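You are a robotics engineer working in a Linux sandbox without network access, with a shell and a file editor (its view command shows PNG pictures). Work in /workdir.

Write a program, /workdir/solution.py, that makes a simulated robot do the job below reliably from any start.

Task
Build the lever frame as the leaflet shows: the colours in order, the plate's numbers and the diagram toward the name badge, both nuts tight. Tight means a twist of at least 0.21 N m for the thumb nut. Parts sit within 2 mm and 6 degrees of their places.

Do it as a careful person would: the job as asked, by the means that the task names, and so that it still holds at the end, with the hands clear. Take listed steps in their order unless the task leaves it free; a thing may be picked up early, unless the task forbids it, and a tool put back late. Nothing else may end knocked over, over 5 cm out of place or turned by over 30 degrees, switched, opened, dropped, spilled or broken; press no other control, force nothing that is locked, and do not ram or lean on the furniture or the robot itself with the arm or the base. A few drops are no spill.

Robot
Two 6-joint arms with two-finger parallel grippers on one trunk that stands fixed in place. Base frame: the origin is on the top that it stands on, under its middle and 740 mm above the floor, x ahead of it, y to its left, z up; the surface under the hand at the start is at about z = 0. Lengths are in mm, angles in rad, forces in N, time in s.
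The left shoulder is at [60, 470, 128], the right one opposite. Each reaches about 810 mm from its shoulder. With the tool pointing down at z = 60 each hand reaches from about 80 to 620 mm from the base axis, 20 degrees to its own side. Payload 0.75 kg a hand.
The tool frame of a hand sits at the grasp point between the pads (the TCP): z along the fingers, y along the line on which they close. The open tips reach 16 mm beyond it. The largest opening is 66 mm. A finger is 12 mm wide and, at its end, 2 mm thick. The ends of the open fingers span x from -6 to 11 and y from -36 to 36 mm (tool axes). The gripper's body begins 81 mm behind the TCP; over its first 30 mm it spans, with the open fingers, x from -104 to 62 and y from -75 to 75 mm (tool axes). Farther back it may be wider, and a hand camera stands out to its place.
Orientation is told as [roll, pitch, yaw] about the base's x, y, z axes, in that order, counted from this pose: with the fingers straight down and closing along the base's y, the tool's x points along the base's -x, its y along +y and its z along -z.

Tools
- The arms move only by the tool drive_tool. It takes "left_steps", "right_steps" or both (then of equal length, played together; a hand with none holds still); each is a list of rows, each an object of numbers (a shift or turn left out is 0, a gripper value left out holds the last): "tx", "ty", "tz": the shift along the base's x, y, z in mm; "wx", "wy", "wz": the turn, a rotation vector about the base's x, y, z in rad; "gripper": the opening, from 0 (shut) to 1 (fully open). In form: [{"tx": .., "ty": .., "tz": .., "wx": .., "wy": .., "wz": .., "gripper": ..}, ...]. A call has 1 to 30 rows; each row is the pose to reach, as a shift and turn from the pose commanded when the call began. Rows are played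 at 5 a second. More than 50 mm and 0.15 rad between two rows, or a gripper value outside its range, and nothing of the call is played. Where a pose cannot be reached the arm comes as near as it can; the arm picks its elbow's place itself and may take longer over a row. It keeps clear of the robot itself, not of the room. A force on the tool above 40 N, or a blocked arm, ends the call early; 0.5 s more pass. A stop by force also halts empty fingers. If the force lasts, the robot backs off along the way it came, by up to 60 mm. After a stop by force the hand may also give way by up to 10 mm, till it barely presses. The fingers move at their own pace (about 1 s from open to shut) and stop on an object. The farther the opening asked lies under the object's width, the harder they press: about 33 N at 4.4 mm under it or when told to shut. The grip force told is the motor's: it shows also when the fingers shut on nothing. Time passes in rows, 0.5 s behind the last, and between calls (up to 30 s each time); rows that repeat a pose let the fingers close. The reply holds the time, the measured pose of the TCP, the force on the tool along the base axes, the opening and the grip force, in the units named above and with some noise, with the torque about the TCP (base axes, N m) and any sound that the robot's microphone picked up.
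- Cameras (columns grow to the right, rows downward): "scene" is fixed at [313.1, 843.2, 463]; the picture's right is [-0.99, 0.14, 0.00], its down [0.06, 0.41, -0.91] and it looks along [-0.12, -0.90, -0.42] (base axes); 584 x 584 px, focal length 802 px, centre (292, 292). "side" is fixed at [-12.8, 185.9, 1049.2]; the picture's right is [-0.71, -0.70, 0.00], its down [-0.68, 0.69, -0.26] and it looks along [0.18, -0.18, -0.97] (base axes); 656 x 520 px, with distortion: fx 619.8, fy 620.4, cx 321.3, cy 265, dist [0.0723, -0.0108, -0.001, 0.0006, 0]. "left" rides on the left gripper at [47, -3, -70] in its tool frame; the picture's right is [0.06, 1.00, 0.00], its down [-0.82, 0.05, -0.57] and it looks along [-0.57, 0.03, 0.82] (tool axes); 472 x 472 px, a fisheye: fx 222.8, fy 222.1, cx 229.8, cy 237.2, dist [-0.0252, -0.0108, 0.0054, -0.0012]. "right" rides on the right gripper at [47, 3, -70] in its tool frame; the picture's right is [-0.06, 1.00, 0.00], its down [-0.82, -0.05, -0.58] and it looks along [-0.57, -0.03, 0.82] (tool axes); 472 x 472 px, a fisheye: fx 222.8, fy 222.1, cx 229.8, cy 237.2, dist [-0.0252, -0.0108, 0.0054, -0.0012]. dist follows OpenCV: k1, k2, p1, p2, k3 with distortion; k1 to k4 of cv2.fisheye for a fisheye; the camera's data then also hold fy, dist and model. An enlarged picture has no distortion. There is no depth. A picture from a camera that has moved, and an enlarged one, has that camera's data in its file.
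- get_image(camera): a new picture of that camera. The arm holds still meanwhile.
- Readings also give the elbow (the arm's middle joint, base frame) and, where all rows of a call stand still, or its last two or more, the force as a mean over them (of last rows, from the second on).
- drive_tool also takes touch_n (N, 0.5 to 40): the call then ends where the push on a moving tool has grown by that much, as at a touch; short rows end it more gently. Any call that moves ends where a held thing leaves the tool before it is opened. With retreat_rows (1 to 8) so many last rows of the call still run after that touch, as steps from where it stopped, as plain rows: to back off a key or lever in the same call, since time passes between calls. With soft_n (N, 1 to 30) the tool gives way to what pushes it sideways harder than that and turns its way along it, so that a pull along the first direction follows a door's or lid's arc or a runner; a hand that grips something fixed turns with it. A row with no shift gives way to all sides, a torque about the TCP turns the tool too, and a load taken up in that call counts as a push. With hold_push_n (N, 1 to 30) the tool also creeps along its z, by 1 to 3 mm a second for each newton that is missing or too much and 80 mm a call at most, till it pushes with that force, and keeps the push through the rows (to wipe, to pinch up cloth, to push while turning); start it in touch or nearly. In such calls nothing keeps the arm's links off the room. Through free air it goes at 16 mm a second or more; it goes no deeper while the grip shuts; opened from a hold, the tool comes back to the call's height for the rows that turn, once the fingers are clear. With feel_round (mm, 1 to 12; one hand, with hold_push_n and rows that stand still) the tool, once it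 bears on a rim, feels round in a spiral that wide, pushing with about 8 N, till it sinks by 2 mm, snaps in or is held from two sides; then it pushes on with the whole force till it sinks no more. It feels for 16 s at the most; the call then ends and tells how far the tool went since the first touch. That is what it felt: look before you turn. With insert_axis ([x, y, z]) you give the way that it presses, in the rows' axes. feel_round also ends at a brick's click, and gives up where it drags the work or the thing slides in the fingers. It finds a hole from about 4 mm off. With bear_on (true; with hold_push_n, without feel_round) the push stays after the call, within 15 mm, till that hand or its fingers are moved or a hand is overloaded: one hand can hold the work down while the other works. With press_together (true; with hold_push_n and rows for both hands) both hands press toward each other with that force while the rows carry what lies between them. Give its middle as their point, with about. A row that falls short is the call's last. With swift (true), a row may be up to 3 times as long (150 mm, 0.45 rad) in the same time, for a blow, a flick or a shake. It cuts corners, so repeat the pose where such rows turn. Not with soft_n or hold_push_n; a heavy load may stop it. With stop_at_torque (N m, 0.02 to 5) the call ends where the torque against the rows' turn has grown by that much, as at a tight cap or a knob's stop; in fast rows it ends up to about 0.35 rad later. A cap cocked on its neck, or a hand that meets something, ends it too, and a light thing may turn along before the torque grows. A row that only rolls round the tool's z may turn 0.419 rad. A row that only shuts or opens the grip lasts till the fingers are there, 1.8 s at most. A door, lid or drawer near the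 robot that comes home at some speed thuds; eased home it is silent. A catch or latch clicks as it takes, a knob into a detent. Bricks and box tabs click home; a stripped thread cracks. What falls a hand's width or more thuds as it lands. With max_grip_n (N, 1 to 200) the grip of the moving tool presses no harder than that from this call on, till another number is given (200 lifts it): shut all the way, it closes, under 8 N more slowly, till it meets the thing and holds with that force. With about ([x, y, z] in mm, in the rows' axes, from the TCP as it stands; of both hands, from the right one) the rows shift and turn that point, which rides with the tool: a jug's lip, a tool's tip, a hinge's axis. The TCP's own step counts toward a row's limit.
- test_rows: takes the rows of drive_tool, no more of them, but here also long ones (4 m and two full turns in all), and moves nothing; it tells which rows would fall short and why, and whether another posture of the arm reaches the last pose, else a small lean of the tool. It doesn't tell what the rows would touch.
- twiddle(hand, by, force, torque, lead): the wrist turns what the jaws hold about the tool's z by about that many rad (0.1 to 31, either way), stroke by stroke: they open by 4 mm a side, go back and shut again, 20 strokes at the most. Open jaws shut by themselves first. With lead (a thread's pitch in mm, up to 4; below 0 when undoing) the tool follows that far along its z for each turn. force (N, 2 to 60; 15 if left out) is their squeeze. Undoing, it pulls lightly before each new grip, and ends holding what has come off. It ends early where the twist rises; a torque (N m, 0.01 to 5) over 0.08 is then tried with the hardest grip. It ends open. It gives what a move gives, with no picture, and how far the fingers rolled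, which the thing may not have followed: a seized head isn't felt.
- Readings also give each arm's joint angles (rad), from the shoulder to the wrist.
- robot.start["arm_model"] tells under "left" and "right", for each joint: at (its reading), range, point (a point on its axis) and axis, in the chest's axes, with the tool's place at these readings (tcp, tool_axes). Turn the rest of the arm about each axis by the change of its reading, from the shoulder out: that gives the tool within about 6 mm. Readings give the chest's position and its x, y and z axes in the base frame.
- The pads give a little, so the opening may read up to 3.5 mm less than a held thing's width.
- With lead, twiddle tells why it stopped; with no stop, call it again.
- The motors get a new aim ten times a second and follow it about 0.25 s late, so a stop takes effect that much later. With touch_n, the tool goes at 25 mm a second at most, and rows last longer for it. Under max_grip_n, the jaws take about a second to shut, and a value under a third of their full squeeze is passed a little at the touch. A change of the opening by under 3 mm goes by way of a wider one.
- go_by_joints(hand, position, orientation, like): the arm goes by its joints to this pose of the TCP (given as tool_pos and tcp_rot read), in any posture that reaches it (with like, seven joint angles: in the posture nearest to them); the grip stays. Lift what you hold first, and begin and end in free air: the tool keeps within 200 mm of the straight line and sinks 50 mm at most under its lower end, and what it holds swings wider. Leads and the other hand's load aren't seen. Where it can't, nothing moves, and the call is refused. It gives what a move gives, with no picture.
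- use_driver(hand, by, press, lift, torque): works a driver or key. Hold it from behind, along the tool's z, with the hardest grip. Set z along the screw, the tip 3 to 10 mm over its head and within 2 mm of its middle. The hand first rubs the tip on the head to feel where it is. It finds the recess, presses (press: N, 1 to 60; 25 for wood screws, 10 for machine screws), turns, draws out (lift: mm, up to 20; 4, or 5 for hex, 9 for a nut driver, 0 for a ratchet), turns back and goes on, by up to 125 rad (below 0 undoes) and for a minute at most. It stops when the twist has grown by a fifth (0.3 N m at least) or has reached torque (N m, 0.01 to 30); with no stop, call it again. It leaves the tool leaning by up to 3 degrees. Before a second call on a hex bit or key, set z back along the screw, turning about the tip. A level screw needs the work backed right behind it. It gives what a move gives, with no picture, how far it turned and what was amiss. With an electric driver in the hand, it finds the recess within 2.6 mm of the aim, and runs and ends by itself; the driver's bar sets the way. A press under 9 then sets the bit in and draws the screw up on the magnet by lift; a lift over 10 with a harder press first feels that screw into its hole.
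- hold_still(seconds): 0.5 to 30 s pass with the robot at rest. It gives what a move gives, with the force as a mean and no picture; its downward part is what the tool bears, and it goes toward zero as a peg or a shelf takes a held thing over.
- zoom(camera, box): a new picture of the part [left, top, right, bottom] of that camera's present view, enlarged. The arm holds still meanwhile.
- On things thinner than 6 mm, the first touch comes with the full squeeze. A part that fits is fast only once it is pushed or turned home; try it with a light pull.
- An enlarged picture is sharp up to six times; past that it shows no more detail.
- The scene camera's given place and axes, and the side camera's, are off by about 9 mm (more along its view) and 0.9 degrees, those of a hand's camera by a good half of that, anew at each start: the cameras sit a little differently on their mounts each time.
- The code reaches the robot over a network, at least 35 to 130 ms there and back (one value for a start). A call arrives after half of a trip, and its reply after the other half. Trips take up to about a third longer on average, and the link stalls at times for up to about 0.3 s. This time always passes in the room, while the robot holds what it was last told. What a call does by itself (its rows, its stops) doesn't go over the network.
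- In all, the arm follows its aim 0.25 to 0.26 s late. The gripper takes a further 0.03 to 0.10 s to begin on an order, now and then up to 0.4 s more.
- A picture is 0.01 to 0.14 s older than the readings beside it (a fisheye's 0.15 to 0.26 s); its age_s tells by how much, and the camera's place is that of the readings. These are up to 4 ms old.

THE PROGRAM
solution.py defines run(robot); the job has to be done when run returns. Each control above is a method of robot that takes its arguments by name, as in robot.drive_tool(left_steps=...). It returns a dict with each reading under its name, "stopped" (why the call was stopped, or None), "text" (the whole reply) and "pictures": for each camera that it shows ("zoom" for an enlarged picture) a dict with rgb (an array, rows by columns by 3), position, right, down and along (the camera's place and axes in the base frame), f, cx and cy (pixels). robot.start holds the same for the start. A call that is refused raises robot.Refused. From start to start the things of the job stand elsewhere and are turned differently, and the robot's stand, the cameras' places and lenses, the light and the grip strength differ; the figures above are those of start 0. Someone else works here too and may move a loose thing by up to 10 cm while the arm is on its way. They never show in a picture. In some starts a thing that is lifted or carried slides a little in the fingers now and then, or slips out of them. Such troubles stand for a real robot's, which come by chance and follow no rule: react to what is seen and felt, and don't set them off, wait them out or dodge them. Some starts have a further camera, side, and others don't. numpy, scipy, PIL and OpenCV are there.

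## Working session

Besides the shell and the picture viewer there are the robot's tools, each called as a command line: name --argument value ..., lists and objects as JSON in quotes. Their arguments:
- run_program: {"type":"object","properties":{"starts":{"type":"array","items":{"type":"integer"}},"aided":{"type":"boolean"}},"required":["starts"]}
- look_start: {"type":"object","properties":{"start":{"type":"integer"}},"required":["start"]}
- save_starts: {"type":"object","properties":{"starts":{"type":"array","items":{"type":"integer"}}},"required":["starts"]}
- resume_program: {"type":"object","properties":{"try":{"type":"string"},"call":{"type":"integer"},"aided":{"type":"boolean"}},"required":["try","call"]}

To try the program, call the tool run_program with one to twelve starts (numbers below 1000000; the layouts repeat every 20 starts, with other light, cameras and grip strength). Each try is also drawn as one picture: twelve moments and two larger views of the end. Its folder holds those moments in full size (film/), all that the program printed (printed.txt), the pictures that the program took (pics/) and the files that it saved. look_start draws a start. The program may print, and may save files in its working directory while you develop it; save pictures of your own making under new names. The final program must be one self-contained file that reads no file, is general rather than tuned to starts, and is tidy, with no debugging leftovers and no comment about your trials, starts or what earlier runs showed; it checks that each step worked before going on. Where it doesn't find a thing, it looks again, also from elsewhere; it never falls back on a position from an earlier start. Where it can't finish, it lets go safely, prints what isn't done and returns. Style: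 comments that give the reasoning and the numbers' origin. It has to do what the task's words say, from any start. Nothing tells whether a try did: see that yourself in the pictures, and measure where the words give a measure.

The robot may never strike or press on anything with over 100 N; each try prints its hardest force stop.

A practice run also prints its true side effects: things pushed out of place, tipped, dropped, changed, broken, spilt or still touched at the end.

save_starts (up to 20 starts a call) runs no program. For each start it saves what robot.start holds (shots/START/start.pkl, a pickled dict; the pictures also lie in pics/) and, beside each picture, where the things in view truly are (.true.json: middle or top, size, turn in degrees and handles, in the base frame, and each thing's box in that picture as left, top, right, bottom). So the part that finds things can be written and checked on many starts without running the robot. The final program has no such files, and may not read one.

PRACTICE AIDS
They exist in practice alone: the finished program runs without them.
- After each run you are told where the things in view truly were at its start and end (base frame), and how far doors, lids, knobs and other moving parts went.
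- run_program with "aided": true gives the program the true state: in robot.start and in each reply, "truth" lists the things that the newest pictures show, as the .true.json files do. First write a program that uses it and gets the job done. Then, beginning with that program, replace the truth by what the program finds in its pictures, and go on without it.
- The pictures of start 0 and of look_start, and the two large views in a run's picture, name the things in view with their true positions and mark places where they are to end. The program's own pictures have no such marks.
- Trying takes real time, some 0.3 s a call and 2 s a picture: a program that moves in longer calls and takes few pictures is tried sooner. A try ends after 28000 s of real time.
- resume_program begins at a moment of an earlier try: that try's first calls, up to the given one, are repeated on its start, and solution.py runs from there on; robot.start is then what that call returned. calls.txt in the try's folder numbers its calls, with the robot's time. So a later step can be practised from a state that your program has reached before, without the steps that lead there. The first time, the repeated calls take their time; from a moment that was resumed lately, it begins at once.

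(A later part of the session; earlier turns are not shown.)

View /workdir/v/all_side.png

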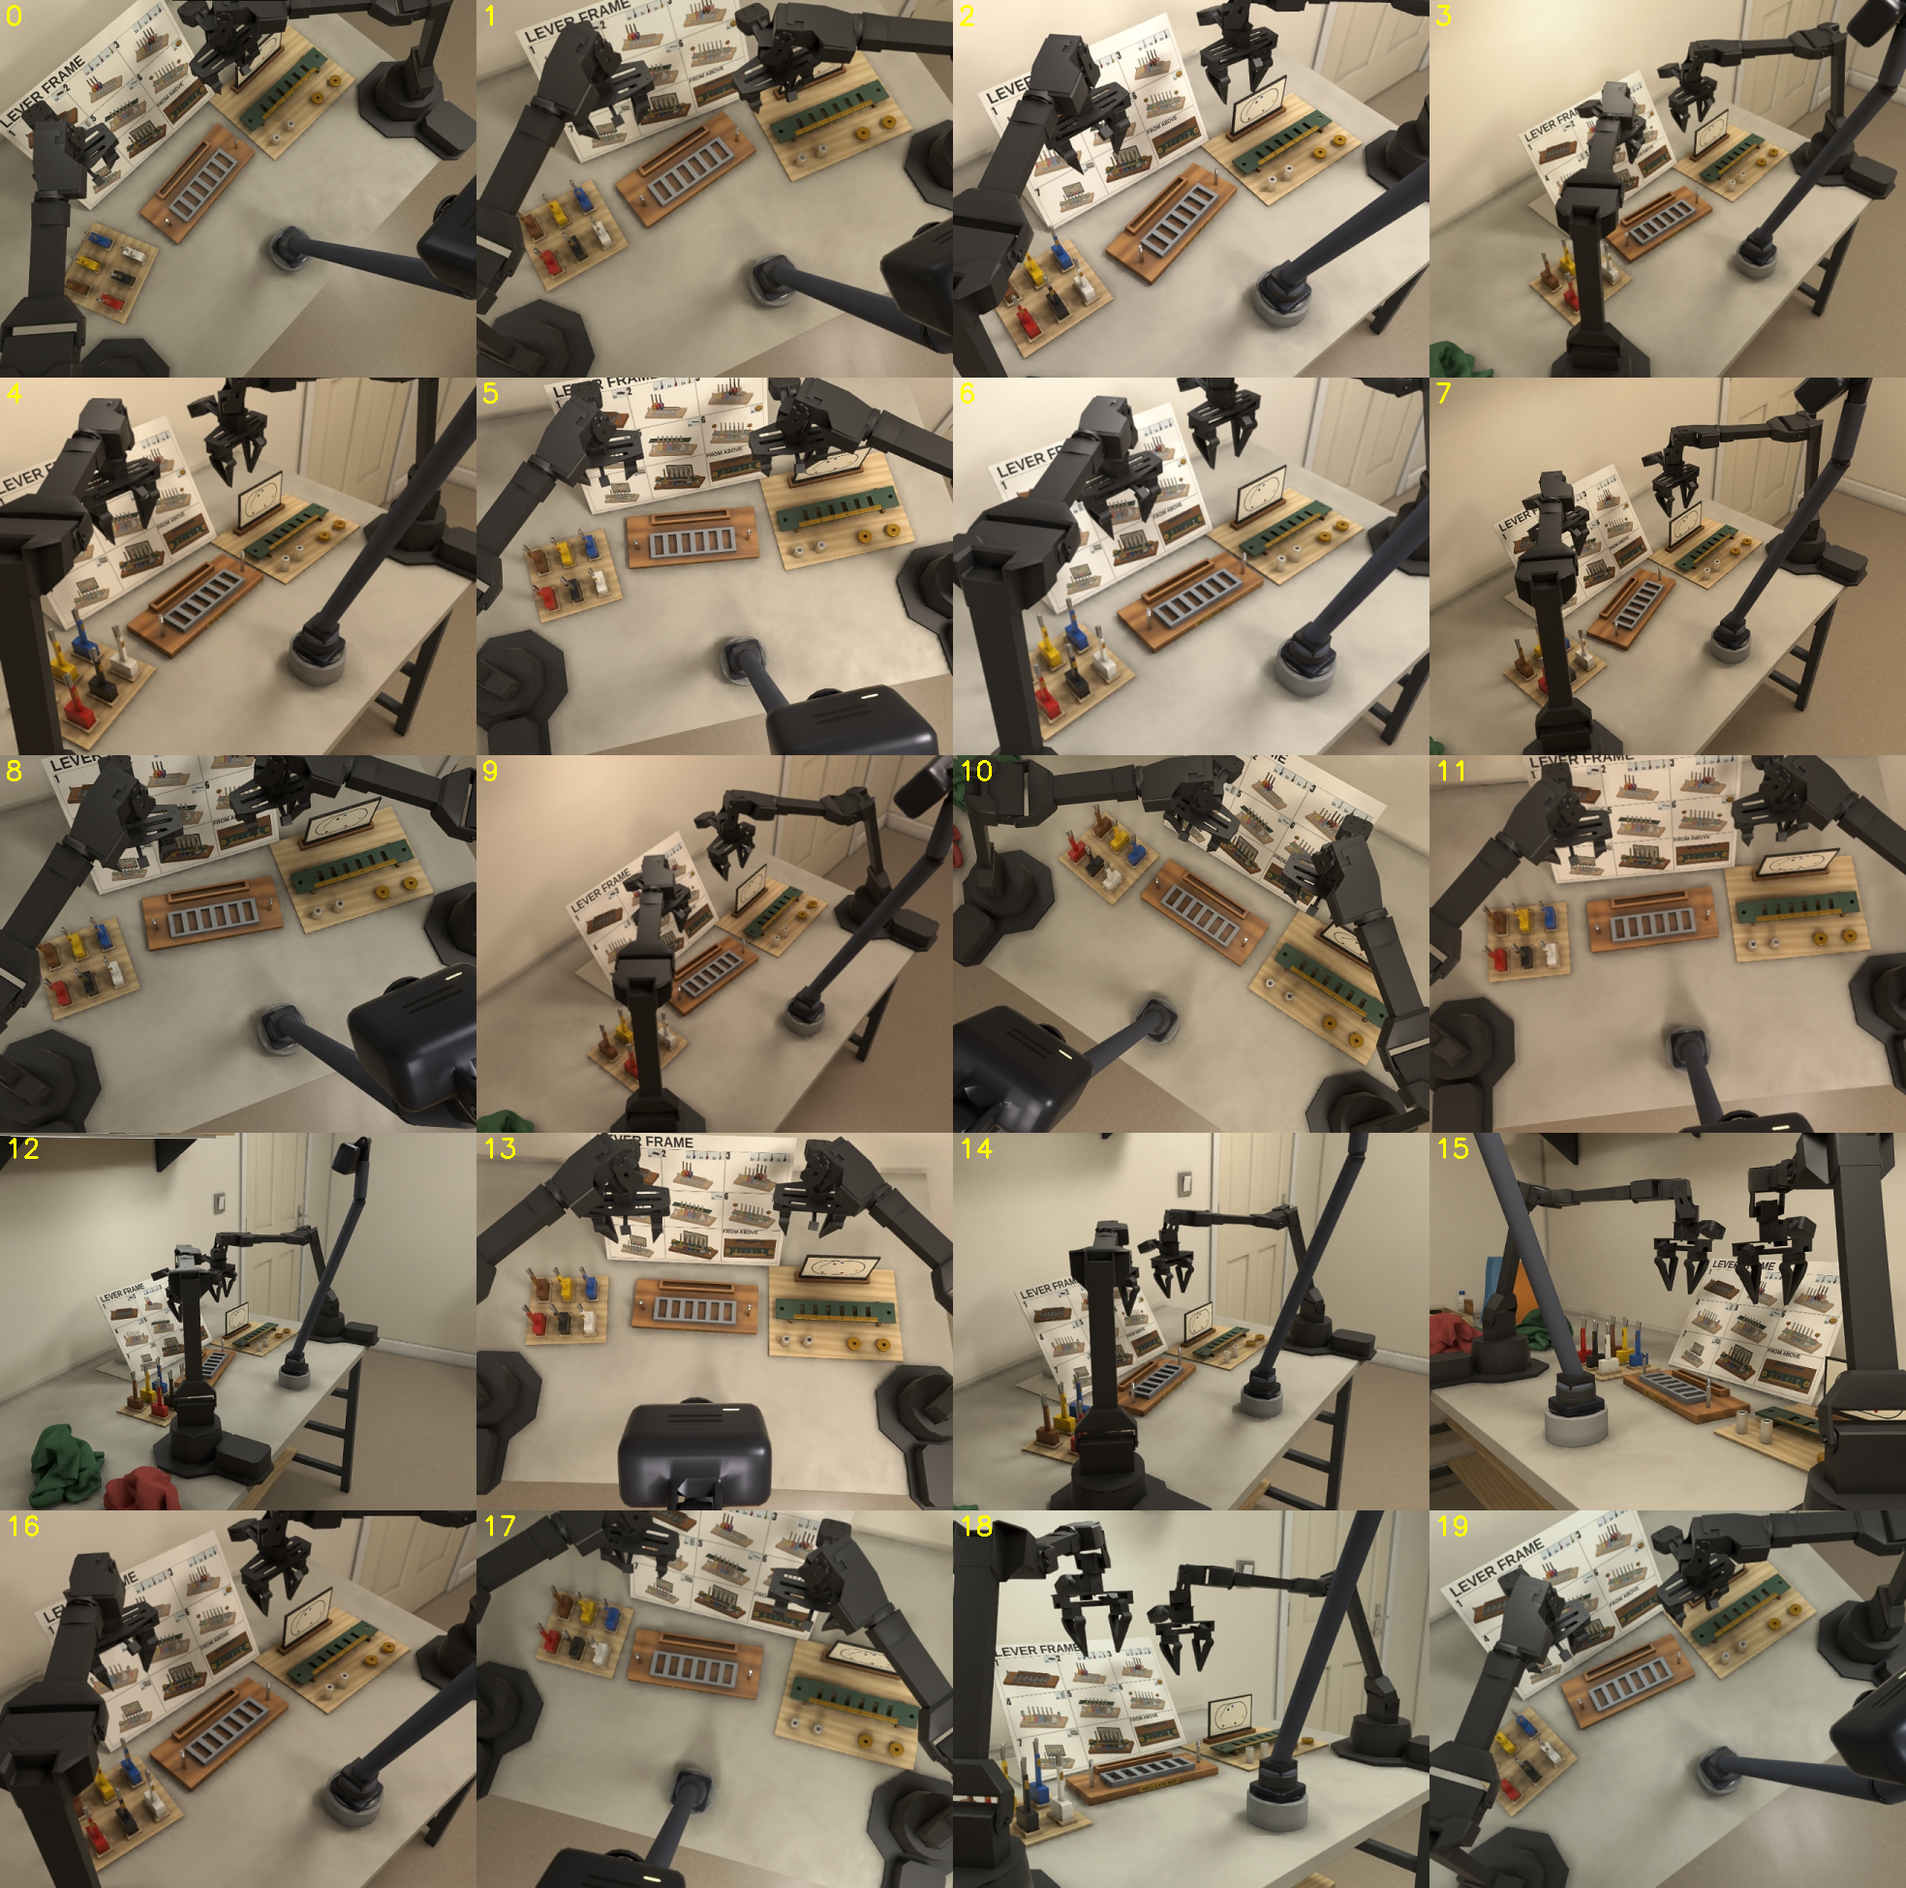

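View /workdir/v/all_scene.png

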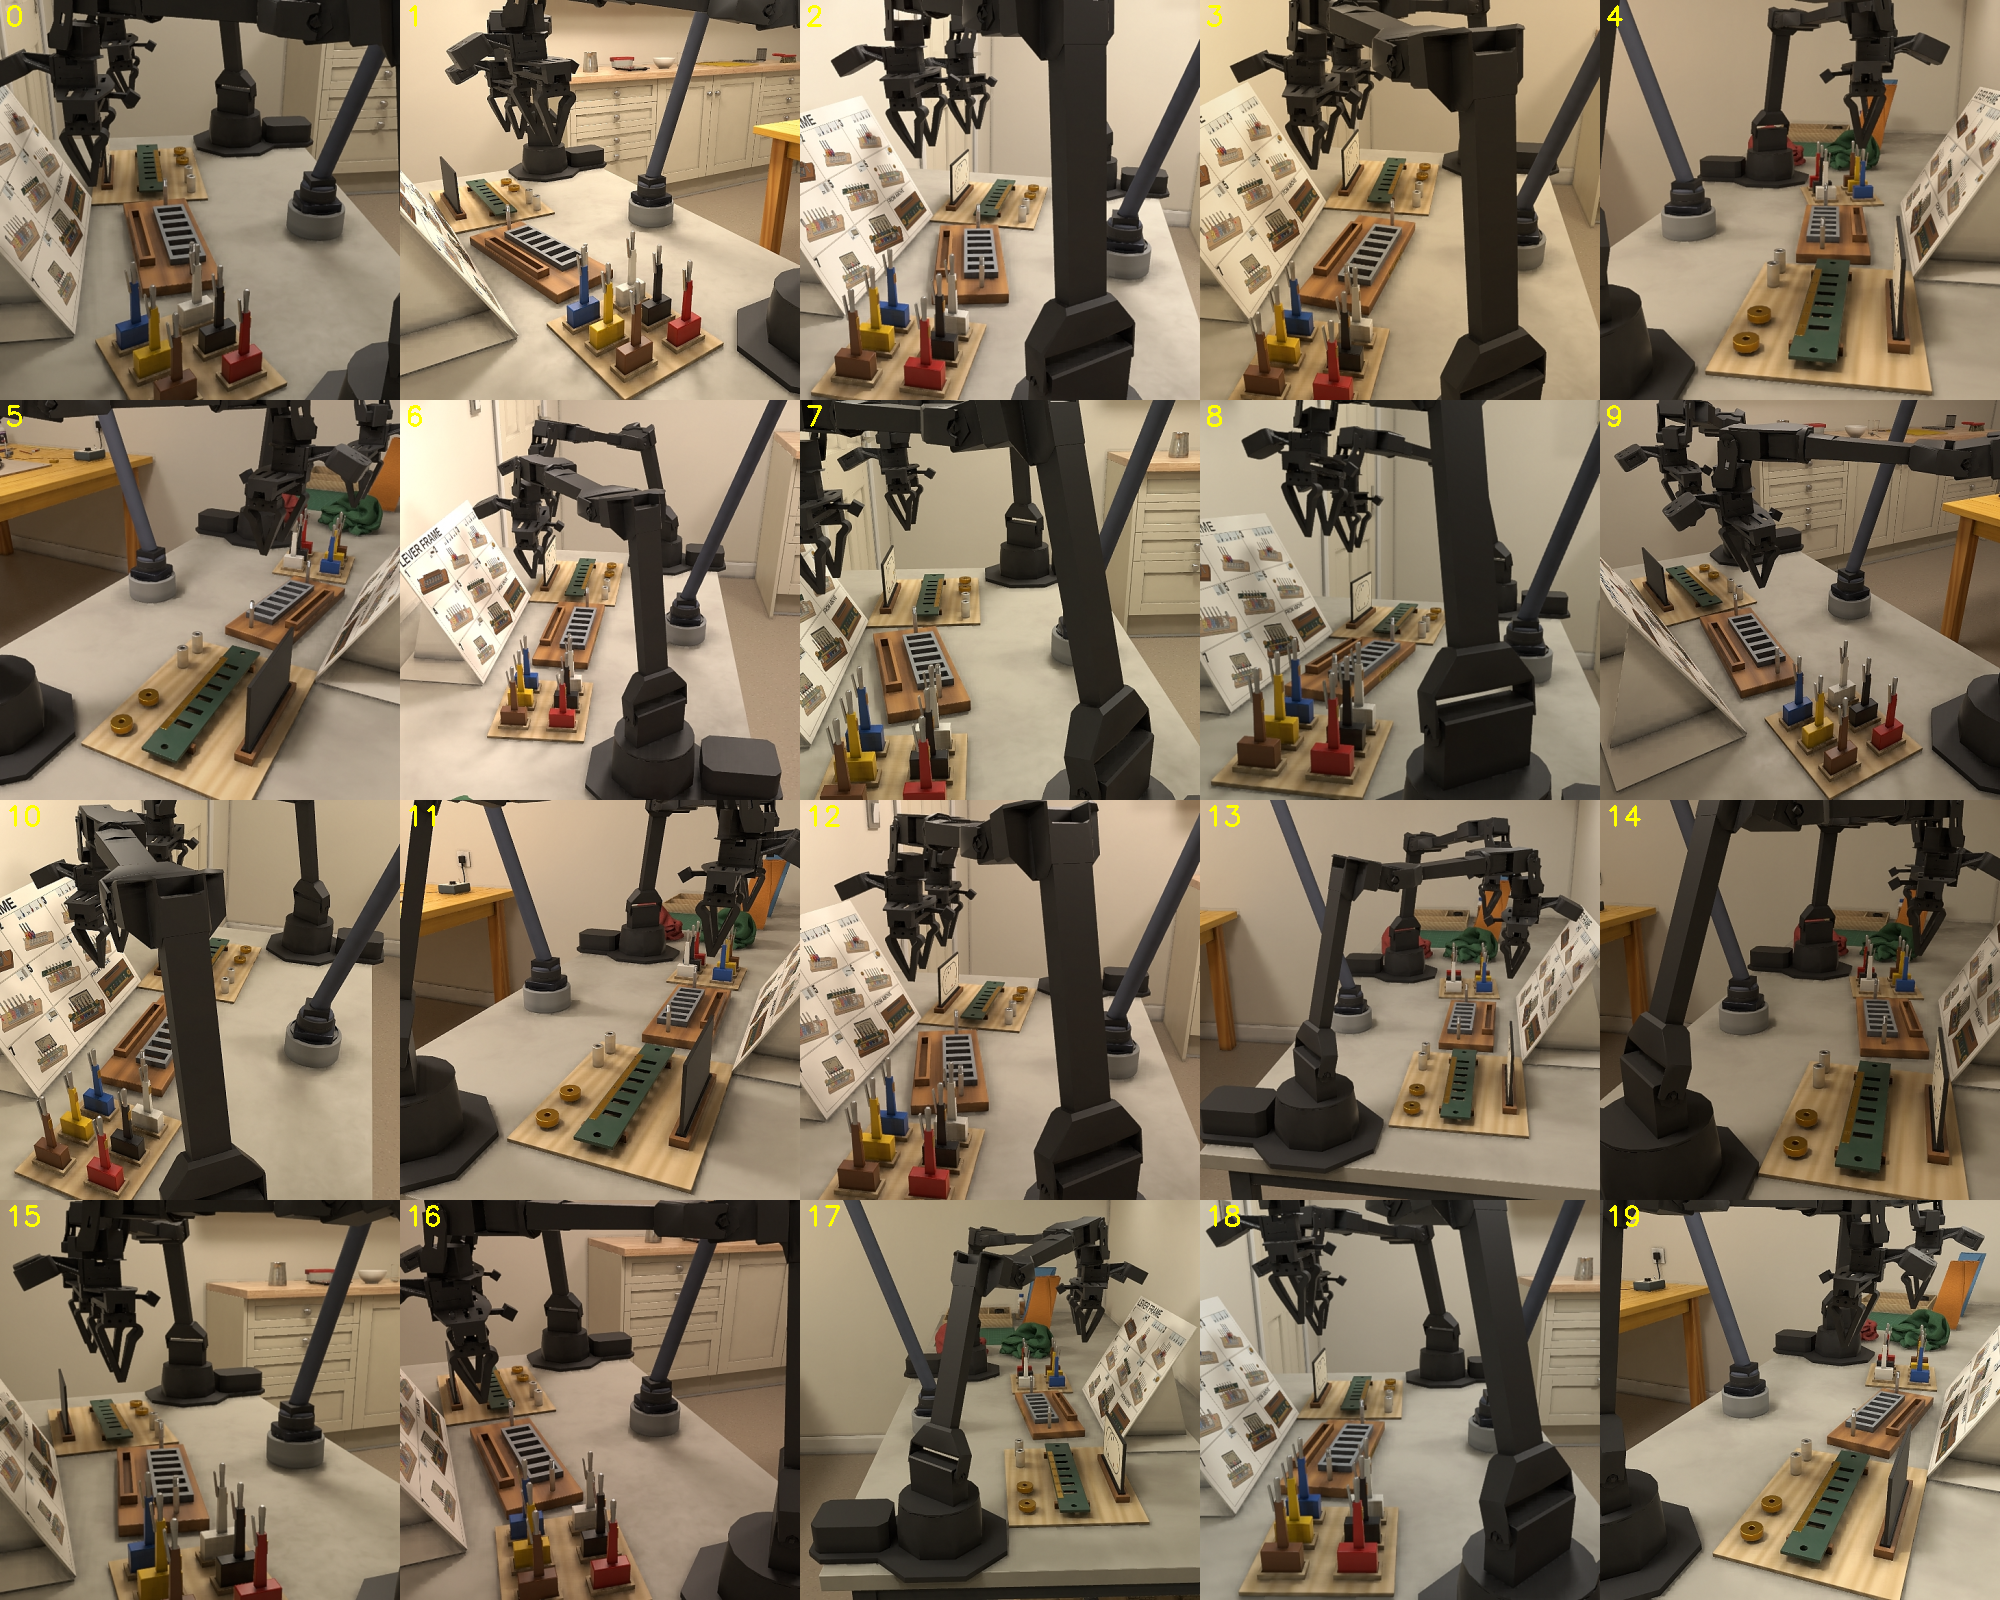

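```bash
cd /workdir; python3 -c "
import pickle, json, os
for s in range(20):
    d=pickle.load(open(f'shots/{s}/start.pkl','rb'))
    th={}
    for c in ['scene','side','left','right']:
        p=f'shots/{s}/pics/000_{c}.true.json'
        if os.path.exists(p):
            for t in json.load(open(p))['things']:
                th[t['name']]=t
    P=d['pictures']
    print(s,[ (th[n]['centre'][:2],th[n]['yaw']) for n in ['lever frame base','lever board','fittings board','lever frame leaflet']], P['scene']['position'], P['side']['position'] if 'side' in P else None, P['left']['rgb'].shape, P['left']['f'])
"
```

```text
0 [([268.0, 33.0], -85.0), ([265.0, 324.0], -68.0), ([290.0, -285.0], -90.0), ([500.0, 50.0], -90.0)] [313.1 843.2 463. ] [ -12.8  185.9 1049.2] (472, 472, 3) 222.8
1 [([297.0, 56.0], -77.0), ([264.0, 332.0], -83.0), ([290.0, -285.0], -90.0), ([500.0, 50.0], -90.0)] [561.9 776.7 405. ] [-121.9  190.9 1013.6] (472, 472, 3) 222.8
2 [([269.0, 43.0], -75.0), ([280.0, 330.0], -90.0), ([290.0, -285.0], -90.0), ([500.0, 50.0], -90.0)] [ 68.2 851.2 401. ] [-244.1  403.4  860.9] (472, 472, 3) 222.8
3 [([271.0, 60.0], -98.0), ([281.0, 331.0], -91.0), ([286.0, -290.0], -90.0), ([497.0, 45.0], -90.0)] [ 97.  832.8 481.5] [-365.7  767.2 1000.1] (472, 472, 3) 222.8
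4 [([271.0, 30.0], -86.0), ([262.0, 312.0], -75.0), ([290.0, -285.0], -90.0), ([500.0, 50.0], -90.0)] [ 338.  -885.7  318.9] [-299.1  537.8  706.5] (472, 472, 3) 222.8
5 [([293.0, 49.0], -97.0), ([264.0, 324.0], -84.0), ([292.0, -285.0], -89.0), ([496.0, 54.0], -89.0)] [ 552.8 -788.   444.1] [ -74.1   88.8 1044. ] (472, 472, 3) 222.8
6 [([261.0, 29.0], -91.0), ([267.0, 322.0], -88.0), ([290.0, -285.0], -90.0), ([500.0, 51.0], -90.0)] [  72.9 1147.   619. ] [-285.6  516.6  737.5] (472, 472, 3) 222.8
7 [([285.0, 51.0], -76.0), ([280.0, 330.0], -90.0), ([293.0, -291.0], -89.0), ([498.0, 47.0], -89.0)] [183.3 854.9 417. ] [-430.1  764.8  951.7] (472, 472, 3) 222.8
8 [([288.0, 46.0], -99.0), ([265.0, 333.0], -88.0), ([287.0, -278.0], -91.0), ([506.0, 52.0], -91.0)] [ 49.5 868.2 320.7] [-113.2  147.3 1018.9] (472, 472, 3) 222.8
9 [([287.0, 40.0], -96.0), ([262.0, 334.0], -89.0), ([298.0, -285.0], -87.0), ([493.0, 60.0], -87.0)] [572.1 746.6 483.8] [-320.3  753.4 1045.6] (472, 472, 3) 222.8
10 [([276.0, 55.0], -92.0), ([265.0, 326.0], -97.0), ([291.0, -278.0], -91.0), ([506.0, 54.0], -91.0)] [-19.5 785.9 548.8] [ -49.  -110.6 1046.2] (472, 472, 3) 222.8
11 [([300.0, 46.0], -89.0), ([280.0, 330.0], -90.0), ([294.0, -284.0], -91.0), ([507.0, 49.0], -91.0)] [ 479.1 -837.3  375.9] [ -45.9   52.1 1051.3] (472, 472, 3) 222.8
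12 [([292.0, 59.0], -76.0), ([280.0, 330.0], -90.0), ([287.0, -287.0], -93.0), ([516.0, 36.0], -93.0)] [100.4 846.3 419.2] [-551.7 1353.4  723.2] (472, 472, 3) 222.8
13 [([287.0, 35.0], -91.0), ([271.0, 333.0], -86.0), ([287.0, -287.0], -90.0), ([500.0, 47.0], -90.0)] [  327.6 -1213.5   493.9] [-147.5   -4.6 1027.8] (472, 472, 3) 222.8
14 [([286.0, 59.0], -82.0), ([264.0, 336.0], -80.0), ([280.0, -291.0], -90.0), ([491.0, 44.0], -90.0)] [ 309.9 -885.8  364.9] [-456.2 1004.   594. ] (472, 472, 3) 222.8
15 [([261.0, 46.0], -99.0), ([280.0, 330.0], -90.0), ([290.0, -285.0], -90.0), ([500.0, 51.0], -90.0)] [430.7 829.5 361.6] [-384.1 -700.1  317.4] (472, 472, 3) 222.8
16 [([286.0, 68.0], -85.0), ([274.0, 330.0], -95.0), ([290.0, -277.0], -89.0), ([493.0, 63.0], -89.0)] [402.6 821.3 446. ] [-234.2  482.6  818.5] (472, 472, 3) 222.8
17 [([275.0, 68.0], -84.0), ([280.0, 330.0], -90.0), ([280.0, -288.0], -90.0), ([489.0, 49.0], -90.0)] [  146.6 -1224.3   493.4] [ -37.3  -56.4 1061.2] (472, 472, 3) 222.8
18 [([290.0, 57.0], -98.0), ([270.0, 329.0], -92.0), ([288.0, -287.0], -91.0), ([505.0, 44.0], -91.0)] [175.1 865.8 366.3] [-446.4  606.   355.1] (472, 472, 3) 222.8
19 [([294.0, 43.0], -98.0), ([273.0, 338.0], -81.0), ([292.0, -281.0], -88.0), ([493.0, 60.0], -88.0)] [ 464.8 -834.4  398.8] [-111.7  220.  1016.5] (472, 472, 3) 222.8
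```

```bash
cd /workdir; cat > solution.py <<'EOF'
import numpy as np, cv2
def save(r,name,key='zoom'):
    cv2.imwrite(name+'.png', r['pictures'][key]['rgb'][:,:,::-1])
    print(name,{k:v for k,v in r['pictures'][key].items() if k!='rgb'}, r['pictures'][key]['rgb'].shape)
def run(robot):
    L=[dict(tx=-10*i,ty=30*i,tz=10*i) for i in range(1,11)]
    R=[dict(tx=-10*i,ty=-35*i,tz=10*i) for i in range(1,11)]
    r=robot.drive_tool(left_steps=L,right_steps=R)
    print(r['text']); print(r.keys(), r['pictures'].keys())
    r=robot.get_image(camera='side'); save(r,'side','side'); print(r['text'])
    for n,b in dict(l1=[170,0,310,100],l2=[290,0,440,100],l3=[170,80,310,180],l4=[290,80,440,180], base=[205,190,400,290], lev=[60,180,190,300], fit=[395,160,595,320], fromabove=[335,125,425,180]).items():
        r=robot.zoom(camera='side',box=b); save(r,'z_'+n)
    print(r['text'])
EOF
```

```text
(no output)
```

run_program --starts '[13]' --aided true

```text
start 13: the program ran to its end; ended at 4 s after 10 calls; force stops 0; side effects: none; picture: runs/002_start13/film.png
truly, at the start (base frame, mm): lever frame base middle [287.0, 35.0, 36.0], turned -91.0 degrees; yellow signal lever middle [313.0, 336.0, 67.0], turned -86.0 degrees; red signal lever middle [224.0, 386.0, 67.0], turned -86.0 degrees; blue signal lever middle [317.0, 280.0, 67.0], turned -86.0 degrees; black signal lever middle [228.0, 330.0, 67.0], turned -86.0 degrees; brown signal lever middle [310.0, 392.0, 67.0], turned -86.0 degrees; white signal lever middle [232.0, 275.0, 67.0], turned -86.0 degrees; slotted plate middle [283.0, -287.0, 21.0], turned -90.0 degrees; spacer pillar middle [204.0, -171.0, 23.0], turned -90.0 degrees; spacer pillar middle [203.0, -221.0, 23.0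], turned -90.0 degrees; track diagram middle [373.0, -287.0, 60.0], turned -90.0 degrees; thumb nut middle [205.0, -326.0, 13.0], turned 90.0 degrees; thumb nut middle [205.0, -391.0, 13.0], turned 90.0 degrees; fittings board middle [287.0, -287.0, 10.0], turned -90.0 degrees; lever frame leaflet middle [500.0, 47.0, 133.0], turned -90.0 degrees; lever board middle [271.0, 333.0, 7.0], turned -86.0 degrees
truly, at the end (base frame, mm): lever frame base middle [287.0, 35.0, 36.0], turned -91.0 degrees; yellow signal lever middle [313.0, 336.0, 67.0], turned -86.0 degrees; red signal lever middle [224.0, 386.0, 67.0], turned -86.0 degrees; blue signal lever middle [317.0, 280.0, 67.0], turned -86.0 degrees; black signal lever middle [228.0, 330.0, 67.0], turned -86.0 degrees; brown signal lever middle [310.0, 392.0, 67.0], turned -86.0 degrees; white signal lever middle [232.0, 275.0, 67.0], turned -86.0 degrees; slotted plate middle [283.0, -287.0, 21.0], turned -90.0 degrees; spacer pillar middle [204.0, -171.0, 23.0], turned -90.0 degrees; spacer pillar middle [203.0, -221.0, 23.0], turned -90.0 degrees; track diagram middle [373.0, -287.0, 60.0], turned -90.0 degrees; thumb nut middle [205.0, -326.0, 13.0], turned 90.0 degrees; thumb nut middle [205.0, -391.0, 13.0], turned 90.0 degrees; lever board middle [271.0, 333.0, 7.0], turned -86.0 degrees; fittings board middle [287.0, -287.0, 10.0], turned -90.0 degrees; green t-shirt middle [265.0, 694.0, 34.0], its own corners (two of the hem, then the upper outer ends) [[243.0, 664.0, 1.0], [253.0, 722.0, 1.0], [233.0, 789.0, 1.0], [309.0, 644.0, 1.0]], the middle of its top edge [270.0, 729.0, 60.0], 18% lying open
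, 'chest axes', 'truth', 'pictures']) dict_keys([])
side {'position': array([-147.5,   -4.6, 1027.8]), 'right': array([ 0.0401, -0.9992,  0.    ]), 'down': array([-0.9358, -0.0376, -0.3505]), 'along': array([ 0.3502,  0.0141, -0.9366]), 'f': 647.9, 'cx': 321.3, 'cy': 265.0, 'fy': 648.5, 'dist': array([ 0.0723, -0.0108, -0.001 ,  0.0006,  0.    ]), 'model': 'radial', 'age_s': 0.034} (520, 656, 3)
taken
z_l1 {'position': array([-147.5,   -4.6, 1027.8]), 'right': array([ 0.0401, -0.9992,  0.    ]), 'down': array([-0.9358, -0.0376, -0.3505]), 'along': array([ 0.3502,  0.0141, -0.9366]), 'f': 3061.9, 'cx': 709.0, 'cy': 1245.0, 'age_s': 0.031} (521, 656, 3)
z_l2 {'position': array([-147.5,   -4.6, 1027.8]), 'right': array([ 0.0401, -0.9992,  0.    ]), 'down': array([-0.9358, -0.0376, -0.3505]), 'along': array([ 0.3502,  0.0141, -0.9366]), 'f': 2854.6, 'cx': 137.1, 'cy': 1160.7, 'age_s': 0.037} (521, 656, 3)
z_l3 {'position': array([-147.5,   -4.6, 1027.8]), 'right': array([ 0.0401, -0.9992,  0.    ]), 'down': array([-0.9358, -0.0376, -0.3505]), 'along': array([ 0.3502,  0.0141, -0.9366]), 'f': 3051.2, 'cx': 708.7, 'cy': 891.5, 'age_s': 0.024} (521, 656, 3)
z_l4 {'position': array([-147.5,   -4.6, 1027.8]), 'right': array([ 0.0401, -0.9992,  0.    ]), 'down': array([-0.9358, -0.0376, -0.3505]), 'along': array([ 0.3502,  0.0141, -0.9366]), 'f': 2845.2, 'cx': 137.1, 'cy': 849.2, 'age_s': 0.031} (521, 656, 3)
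z_base {'position': array([-147.5,   -4.6, 1027.8]), 'right': array([ 0.0401, -0.9992,  0.    ]), 'down': array([-0.9358, -0.0376, -0.3505]), 'along': array([ 0.3502,  0.0141, -0.9366]), 'f': 2184.2, 'cx': 391.1, 'cy': 344.4, 'age_s': 0.038} (521, 656, 3)
z_lev {'position': array([-147.5,   -4.6, 1027.8]), 'right': array([ 0.0401, -0.9992,  0.    ]), 'down': array([-0.9358, -0.0376, -0.3505]), 'along': array([ 0.3502,  0.0141, -0.9366]), 'f': 2827.4, 'cx': 1177.2, 'cy': 368.6, 'age_s': 0.022} (521, 656, 3)
z_fit {'position': array([-147.5,   -4.6, 1027.8]), 'right': array([ 0.0401, -0.9992,  0.    ]), 'down': array([-0.9358, -0.0376, -0.3505]), 'along': array([ 0.3502,  0.0141, -0.9366]), 'f': 2117.6, 'cx': -233.6, 'cy': 341.4, 'age_s': 0.042} (521, 656, 3)
z_fromabove {'position': array([-147.5,   -4.6, 1027.8]), 'right': array([ 0.0401, -0.9992,  0.    ]), 'down': array([-0.9358, -0.0376, -0.3505]), 'along': array([ 0.3502,  0.0141, -0.9366]), 'f': 4738.6, 'cx': -100.0, 'cy': 1079.0, 'age_s': 0.045} (521, 656, 3)
7.31 times; it has an f, cx and cy of its own
```

```bash
cd /workdir; ls -R runs/002_start13 | head -50; head -c 2500 runs/002_start13/printed.txt; cat runs/002_start13/calls.txt; cd runs/002_start13; python3 -c "
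import cv2,numpy as np
I=lambda n:cv2.imread('z_'+n+'.png')
cv2.imwrite('../../v/a.png',np.vstack([np.hstack([I('l1'),I('l2')]),np.hstack([I('l3'),I('l4')])]))
cv2.imwrite('../../v/b.png',np.vstack([np.hstack([I('base'),I('lev')]),np.hstack([I('fit'),I('fromabove')])]))
"
```

```text
runs/002_start13:
calls.txt
film
film.png
pics
printed.txt
side.png
solution.py
z_base.png
z_fit.png
z_fromabove.png
z_l1.png
z_l2.png
z_l3.png
z_l4.png
z_lev.png

runs/002_start13/film:
00_0s.png
01_0s.png
02_0s.png
03_0s.png
04_0s.png
05_0s.png
06_4s.png
07_4s.png
08_4s.png
09_4s.png
10_4s.png
11_4s.png

runs/002_start13/pics:
000_left.json
000_left.png
000_right.json
000_right.png
000_scene.json
000_scene.png
000_side.json
000_side.png
002_side.json
002_side.png
003_zoom.json
003_zoom.png
004_zoom.json
004_zoom.png
005_zoom.json
005_zoom.png
006_zoom.json
006_zoom.png
time: 2.6
left_tool_pos: [223.2, 443.4, 364.7]
left_tcp_rot: [0.0, 0.019, -0.003]
left_ft_force: [0.8, 0.4, -2.7]
left_ft_torque: [-0.01, -0.13, 0.03]
left_finger_gap: 65.9
left_grasp_force: 0.1
left_joint angles: [0.157, -0.504, 0.0, 1.571, 0.003, 2.096, 0.154]
left_elbow: [-34.2, 484.8, 418.0]
right_tool_pos: [278.3, -533.1, 314.8]
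right_tcp_rot: [0.007, 0.018, 0.003]
right_ft_force: [0.2, -0.1, -2.6]
right_ft_torque: [0.05, -0.11, 0.04]
right_finger_gap: 66.3
right_grasp_force: 0.0
right_joint angles: [-0.283, -0.382, 0.0, 1.662, 0.002, 1.881, -0.288]
right_elbow: [5.4, -454.1, 429.4]
left joints allow a turn about the tool's z of: [3.142, -2.793]
right joints allow a turn about the tool's z of: [3.316, -2.618]
chest position: [-0.1, -0.1, 128.0]
chest axes: [[1.0, 0.0, 0.0], [0.0, 1.0, 0.0], [0.0, 0.0, 1.0]]
dict_keys(['stopped', 'text', 'time', 'left_tool_pos', 'left_tcp_rot', 'left_ft_force', 'left_ft_torque', 'left_finger_gap', 'left_grasp_force', 'left_joint angles', 'left_elbow', 'right_tool_pos', 'right_tcp_rot', 'right_ft_force', 'right_ft_torque', 'right_finger_gap', 'right_grasp_force', 'right_joint angles', 'right_elbow', "left joints allow a turn about the tool's z of", "right joints allow a turn about the tool's z of", 'chest position', 'chest axes', 'truth', 'pictures']) dict_keys([])
side {'position': array([-147.5,   -4.6, 1027.8]), 'right': array([ 0.0401, -0.9992,  0.    ]), 'down': array([-0.9358, -0.0376, -0.3505]), 'along': array([ 0.3502,  0.0141, -0.9366]), 'f': 647.9, 'cx': 321.3, 'cy': 265.0, 'fy': 648.5, 'dist': array([ 0.0723, -0.0108, -0.001 ,  0.0006,  0.    ]), 'model': 'radial', 'age_s': 0.034} (520, 656, 3)
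taken
z_l1 {'position': array([-147.5,   -4.6, 1027.8]), 'right': array([ 0.0401, -0.9992,  0.    ]), 'down': array([-0.9358, -0.0376, -0.3505]), 'along': array([ 0.3502,  0.0141, -0.9366]), 'f': 3061.9, 'cx': 709.0, 'cy': 1245.0, 'age_s': 0.031} (521, 656, 3)
z_l2 {'position': array([-147.5,   -4.6, 1027.8]), 'right': array([ 0.0401, -0.9992,  0.    ]), 'down': array([-0.9358, -0.0376, -0.3505]), 'along': array([ 0.3502,  0.0141, -0.9366]), 'f': 2854.6, 'cx': 137.1, 'cy': 1160.7, 'age_s': 0.037} (521, 656, 3)
z_l3 {'position': array([-147.5,   -4.6, 1027.8]), 'right': array([ 0.0401, -0.9992,  0.    ]), 'down': array([-0.9358, -0.0376, -0.3505]), 'along': array([ 0.3502,  0.0141, -0.9366]), 'f': 3051.2, 'cx': 708.7, 'cy': 891.5, 'age_s': 0.024} (521, 656, 3)
z_l4 {'position': array([-147.5,   -4.6, 1027.8]), 'right': 1 2.6 s drive_tool
2 2.7 s get_image
3 2.9 s zoom
4 3.0 s zoom
5 3.1 s zoom
6 3.2 s zoom
7 3.4 s zoom
8 3.5 s zoom
9 3.7 s zoom
10 3.8 s zoom
```

View /workdir/v/a.png

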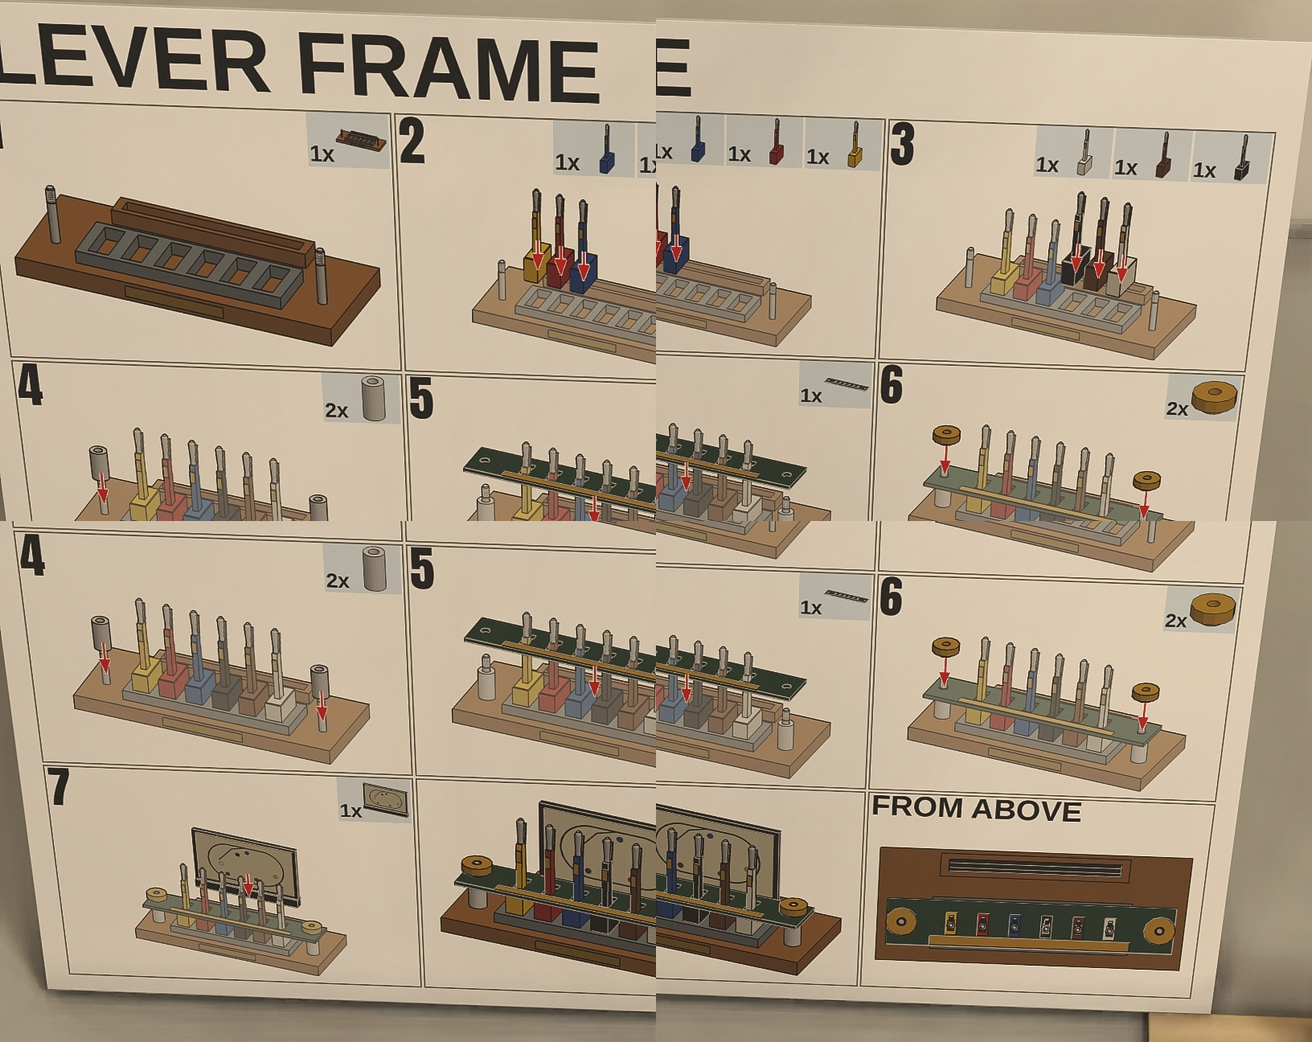

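View /workdir/v/b.png

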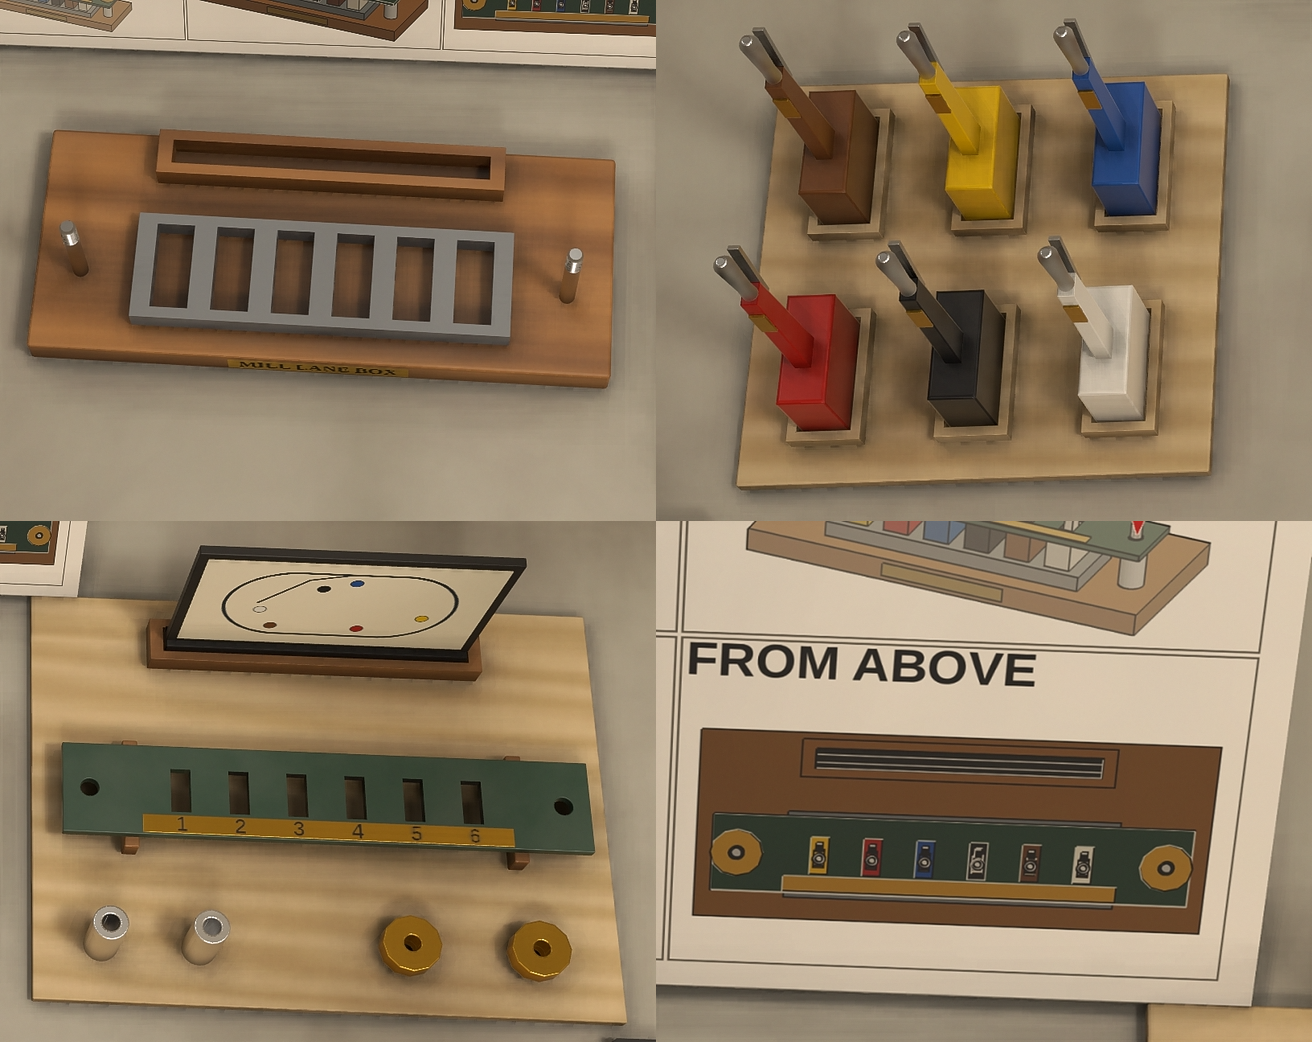

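```bash
cd /workdir; cat > lib0.py <<'EOF'
import numpy as np, cv2, pickle
from scipy.spatial.transform import Rotation as Rot
R0=np.diag([-1.,1,-1])
def rpyR(rpy): return Rot.from_euler('xyz',rpy).as_matrix()@R0
class Bot:
    def __init__(s,robot):
        s.r=robot; s.last=robot.start; s.log=[]
        s.cmd={h:s.pose(h) for h in('left','right')}
    def pose(s,h): return np.array(s.last[h+'_tool_pos'],float), rpyR(s.last[h+'_tcp_rot'])
    def rows(s,h,p,R,n=None,grip=None,hold=0,step=35):
        p0,Ra=s.cmd[h]; d=np.array(p,float)-p0; w=Rot.from_matrix(R@Ra.T).as_rotvec()
        n=n or max(1,int(np.ceil(max(np.linalg.norm(d)/step,np.linalg.norm(w)/0.12))))
        rows=[]
        for i in list(range(1,n+1))+[n]*hold:
            a=i/n; row=dict(zip(('tx','ty','tz','wx','wy','wz'),map(float,np.r_[d*a,w*a])))
            if grip is not None: row['gripper']=grip
            rows.append(row)
        s.cmd[h]=(np.array(p,float),R)
        return rows
    def go(s,h,p,rpy=(0,0,0),grip=None,hold=0,n=None,**k):
        R=rpyR(rpy)
        s.last=s.r.drive_tool(**{h+'_steps':s.rows(h,p,R,n,grip,hold)},**k)
        q,Q=s.pose(h)
        print(h,'t',s.last['time'],'cmd',np.round(p,1),np.round(rpy,3),'err',np.round(q-p,1),np.round(np.degrees(Rot.from_matrix(Q@R.T).as_rotvec()),2),'F',s.last[h+'_ft_force'],'gap',s.last[h+'_finger_gap'],s.last['stopped'] or '')
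        return s.last
    def pic(s,h,name,box=None):
        r=s.r.zoom(camera=h,box=box) if box else s.r.get_image(camera=h)
        p=r['pictures']['zoom' if box else h]
        p=dict(p); p['name']=name; p['read']={k:v for k,v in s.last.items() if k not in('pictures','text','arm_model')}; p['cam']=h; p['box']=box; p['cmd']=dict(s.cmd); p['truth']=r.get('truth')
        s.log.append(p); cv2.imwrite(name+'.png',p['rgb'][:,:,::-1])
        return p
    def dump(s): pickle.dump(s.log,open('log.pkl','wb'))
EOF
cat lib0.py > solution.py; cat >> solution.py <<'EOF'
def run(robot):
    b=Bot(robot)
    b.go('right',[230,-285,230],hold=2); b.pic('right','r_fit'); 
    p=b.pic('right','r_fit_z',[60,20,400,360]); print({k:v for k,v in p.items() if k in('position','right','down','along','f','cx','cy','age_s')},p['rgb'].shape)
    p=b.pic('right','r_fit_z2',[100,60,220,180]); print({k:v for k,v in p.items() if k in('position','right','down','along','f','cx','cy','age_s')},p['rgb'].shape)
    b.go('left',[230,330,230],hold=2); b.pic('left','l_lev')
    b.go('left',[230,386,160],hold=2,grip=0.4); b.pic('left','l_lev2')
    b.go('left',[230,330,230],hold=2)
    b.go('left',[270,35,160],hold=2,grip=0); b.pic('left','l_base')
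    b.pic('left','l_base_z',[110,60,350,300])
    b.go('left',[270,35,160],(0,0,-1.57),hold=2,grip=0.2); b.pic('left','l_base90')
    b.dump()
EOF
```

```text
(no output)
```

run_program --starts '[13]' --aided true

```text
start 13: the program ran to its end; ended at 15 s after 14 calls; force stops 0; side effects: none; picture: runs/003_start13/film.png
truly, at the start (base frame, mm): lever frame base middle [287.0, 35.0, 36.0], turned -91.0 degrees; yellow signal lever middle [313.0, 336.0, 67.0], turned -86.0 degrees; red signal lever middle [224.0, 386.0, 67.0], turned -86.0 degrees; blue signal lever middle [317.0, 280.0, 67.0], turned -86.0 degrees; black signal lever middle [228.0, 330.0, 67.0], turned -86.0 degrees; brown signal lever middle [310.0, 392.0, 67.0], turned -86.0 degrees; white signal lever middle [232.0, 275.0, 67.0], turned -86.0 degrees; slotted plate middle [283.0, -287.0, 21.0], turned -90.0 degrees; spacer pillar middle [204.0, -171.0, 23.0], turned -90.0 degrees; spacer pillar middle [203.0, -221.0, 23.0], turned -90.0 degrees; track diagram middle [373.0, -287.0, 60.0], turned -90.0 degrees; thumb nut middle [205.0, -326.0, 13.0], turned 90.0 degrees; thumb nut middle [205.0, -391.0, 13.0], turned 90.0 degrees; fittings board middle [287.0, -287.0, 10.0], turned -90.0 degrees; lever frame leaflet middle [500.0, 47.0, 133.0], turned -90.0 degrees; lever board middle [271.0, 333.0, 7.0], turned -86.0 degrees
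truly, at the end (base frame, mm): lever frame base middle [287.0, 35.0, 36.0], turned -91.0 degrees; yellow signal lever middle [313.0, 336.0, 67.0], turned -86.0 degrees; red signal lever middle [224.0, 386.0, 67.0], turned -86.0 degrees; blue signal lever middle [317.0, 280.0, 67.0], turned -86.0 degrees; black signal lever middle [228.0, 330.0, 67.0], turned -86.0 degrees; brown signal lever middle [310.0, 392.0, 67.0], turned -86.0 degrees; white signal lever middle [232.0, 275.0, 67.0], turned -86.0 degrees; slotted plate middle [283.0, -287.0, 21.0], turned -90.0 degrees; spacer pillar middle [204.0, -171.0, 23.0], turned -90.0 degrees; spacer pillar middle [203.0, -221.0, 23.0], turned -90.0 degrees; track diagram middle [373.0, -287.0, 60.0], turned -90.0 degrees; thumb nut middle [205.0, -326.0, 13.0], turned 90.0 degrees; thumb nut middle [205.0, -391.0, 13.0], turned 90.0 degrees; lever frame leaflet middle [500.0, 47.0, 133.0], turned -90.0 degrees; fittings board middle [287.0, -287.0, 10.0], turned -90.0 degrees; lever board middle [271.0, 333.0, 7.0], turned -86.0 degrees
right t 2.2 cmd [ 230 -285  230] [0 0 0] err [4.3 1.8 4.9] [ 0.17 -0.29  0.12] F [2.7, 2.4, 1.6] gap 66.3 
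{'position': array([ 185.9, -280.7,  304. ]), 'right': array([0.0581, 0.9983, 0.0038]), 'down': array([ 0.8136, -0.0496,  0.5792]), 'along': array([ 0.5785, -0.0306, -0.8151]), 'f': 110.0, 'cx': 235.8, 'cy': 235.8, 'age_s': 0.18} (472, 472, 3)
{'position': array([ 185.8, -280.7,  304. ]), 'right': array([0.0581, 0.9983, 0.0037]), 'down': array([ 0.8136, -0.0496,  0.5792]), 'along': array([ 0.5784, -0.0307, -0.8152]), 'f': 446.5, 'cx': 461.2, 'cy': 589.6, 'age_s': 0.177} (472, 472, 3)
left t 4.8 cmd [230 330 230] [0 0 0] err [ 2.4 -1.   3.8] [-0.11 -0.    0.11] F [2.5, -1.1, 1.1] gap 65.9 
left t 6.6 cmd [230 386 160] [0 0 0] err [-2.  -1.9  5.5] [-0.52 -0.    0.23] F [1.9, -0.8, 1.0] gap 25.9 
left t 8.3 cmd [230 330 230] [0 0 0] err [-2.7  0.2  0.8] [-0.69 -0.12  0.11] F [-2.2, 1.8, -2.0] gap 25.9 
left t 11.1 cmd [270  35 160] [0 0 0] err [-0.2  1.3 -0.1] [-0.23 -0.11 -0.  ] F [-2.7, 4.6, -2.3] gap 0.0 
left t 15.2 cmd [270  35 160] [ 0.    0.   -1.57] err [-2.1  1.5 -0.4] [-0.    1.2   0.34] F [-0.8, 2.9, -1.1] gap 12.9
```

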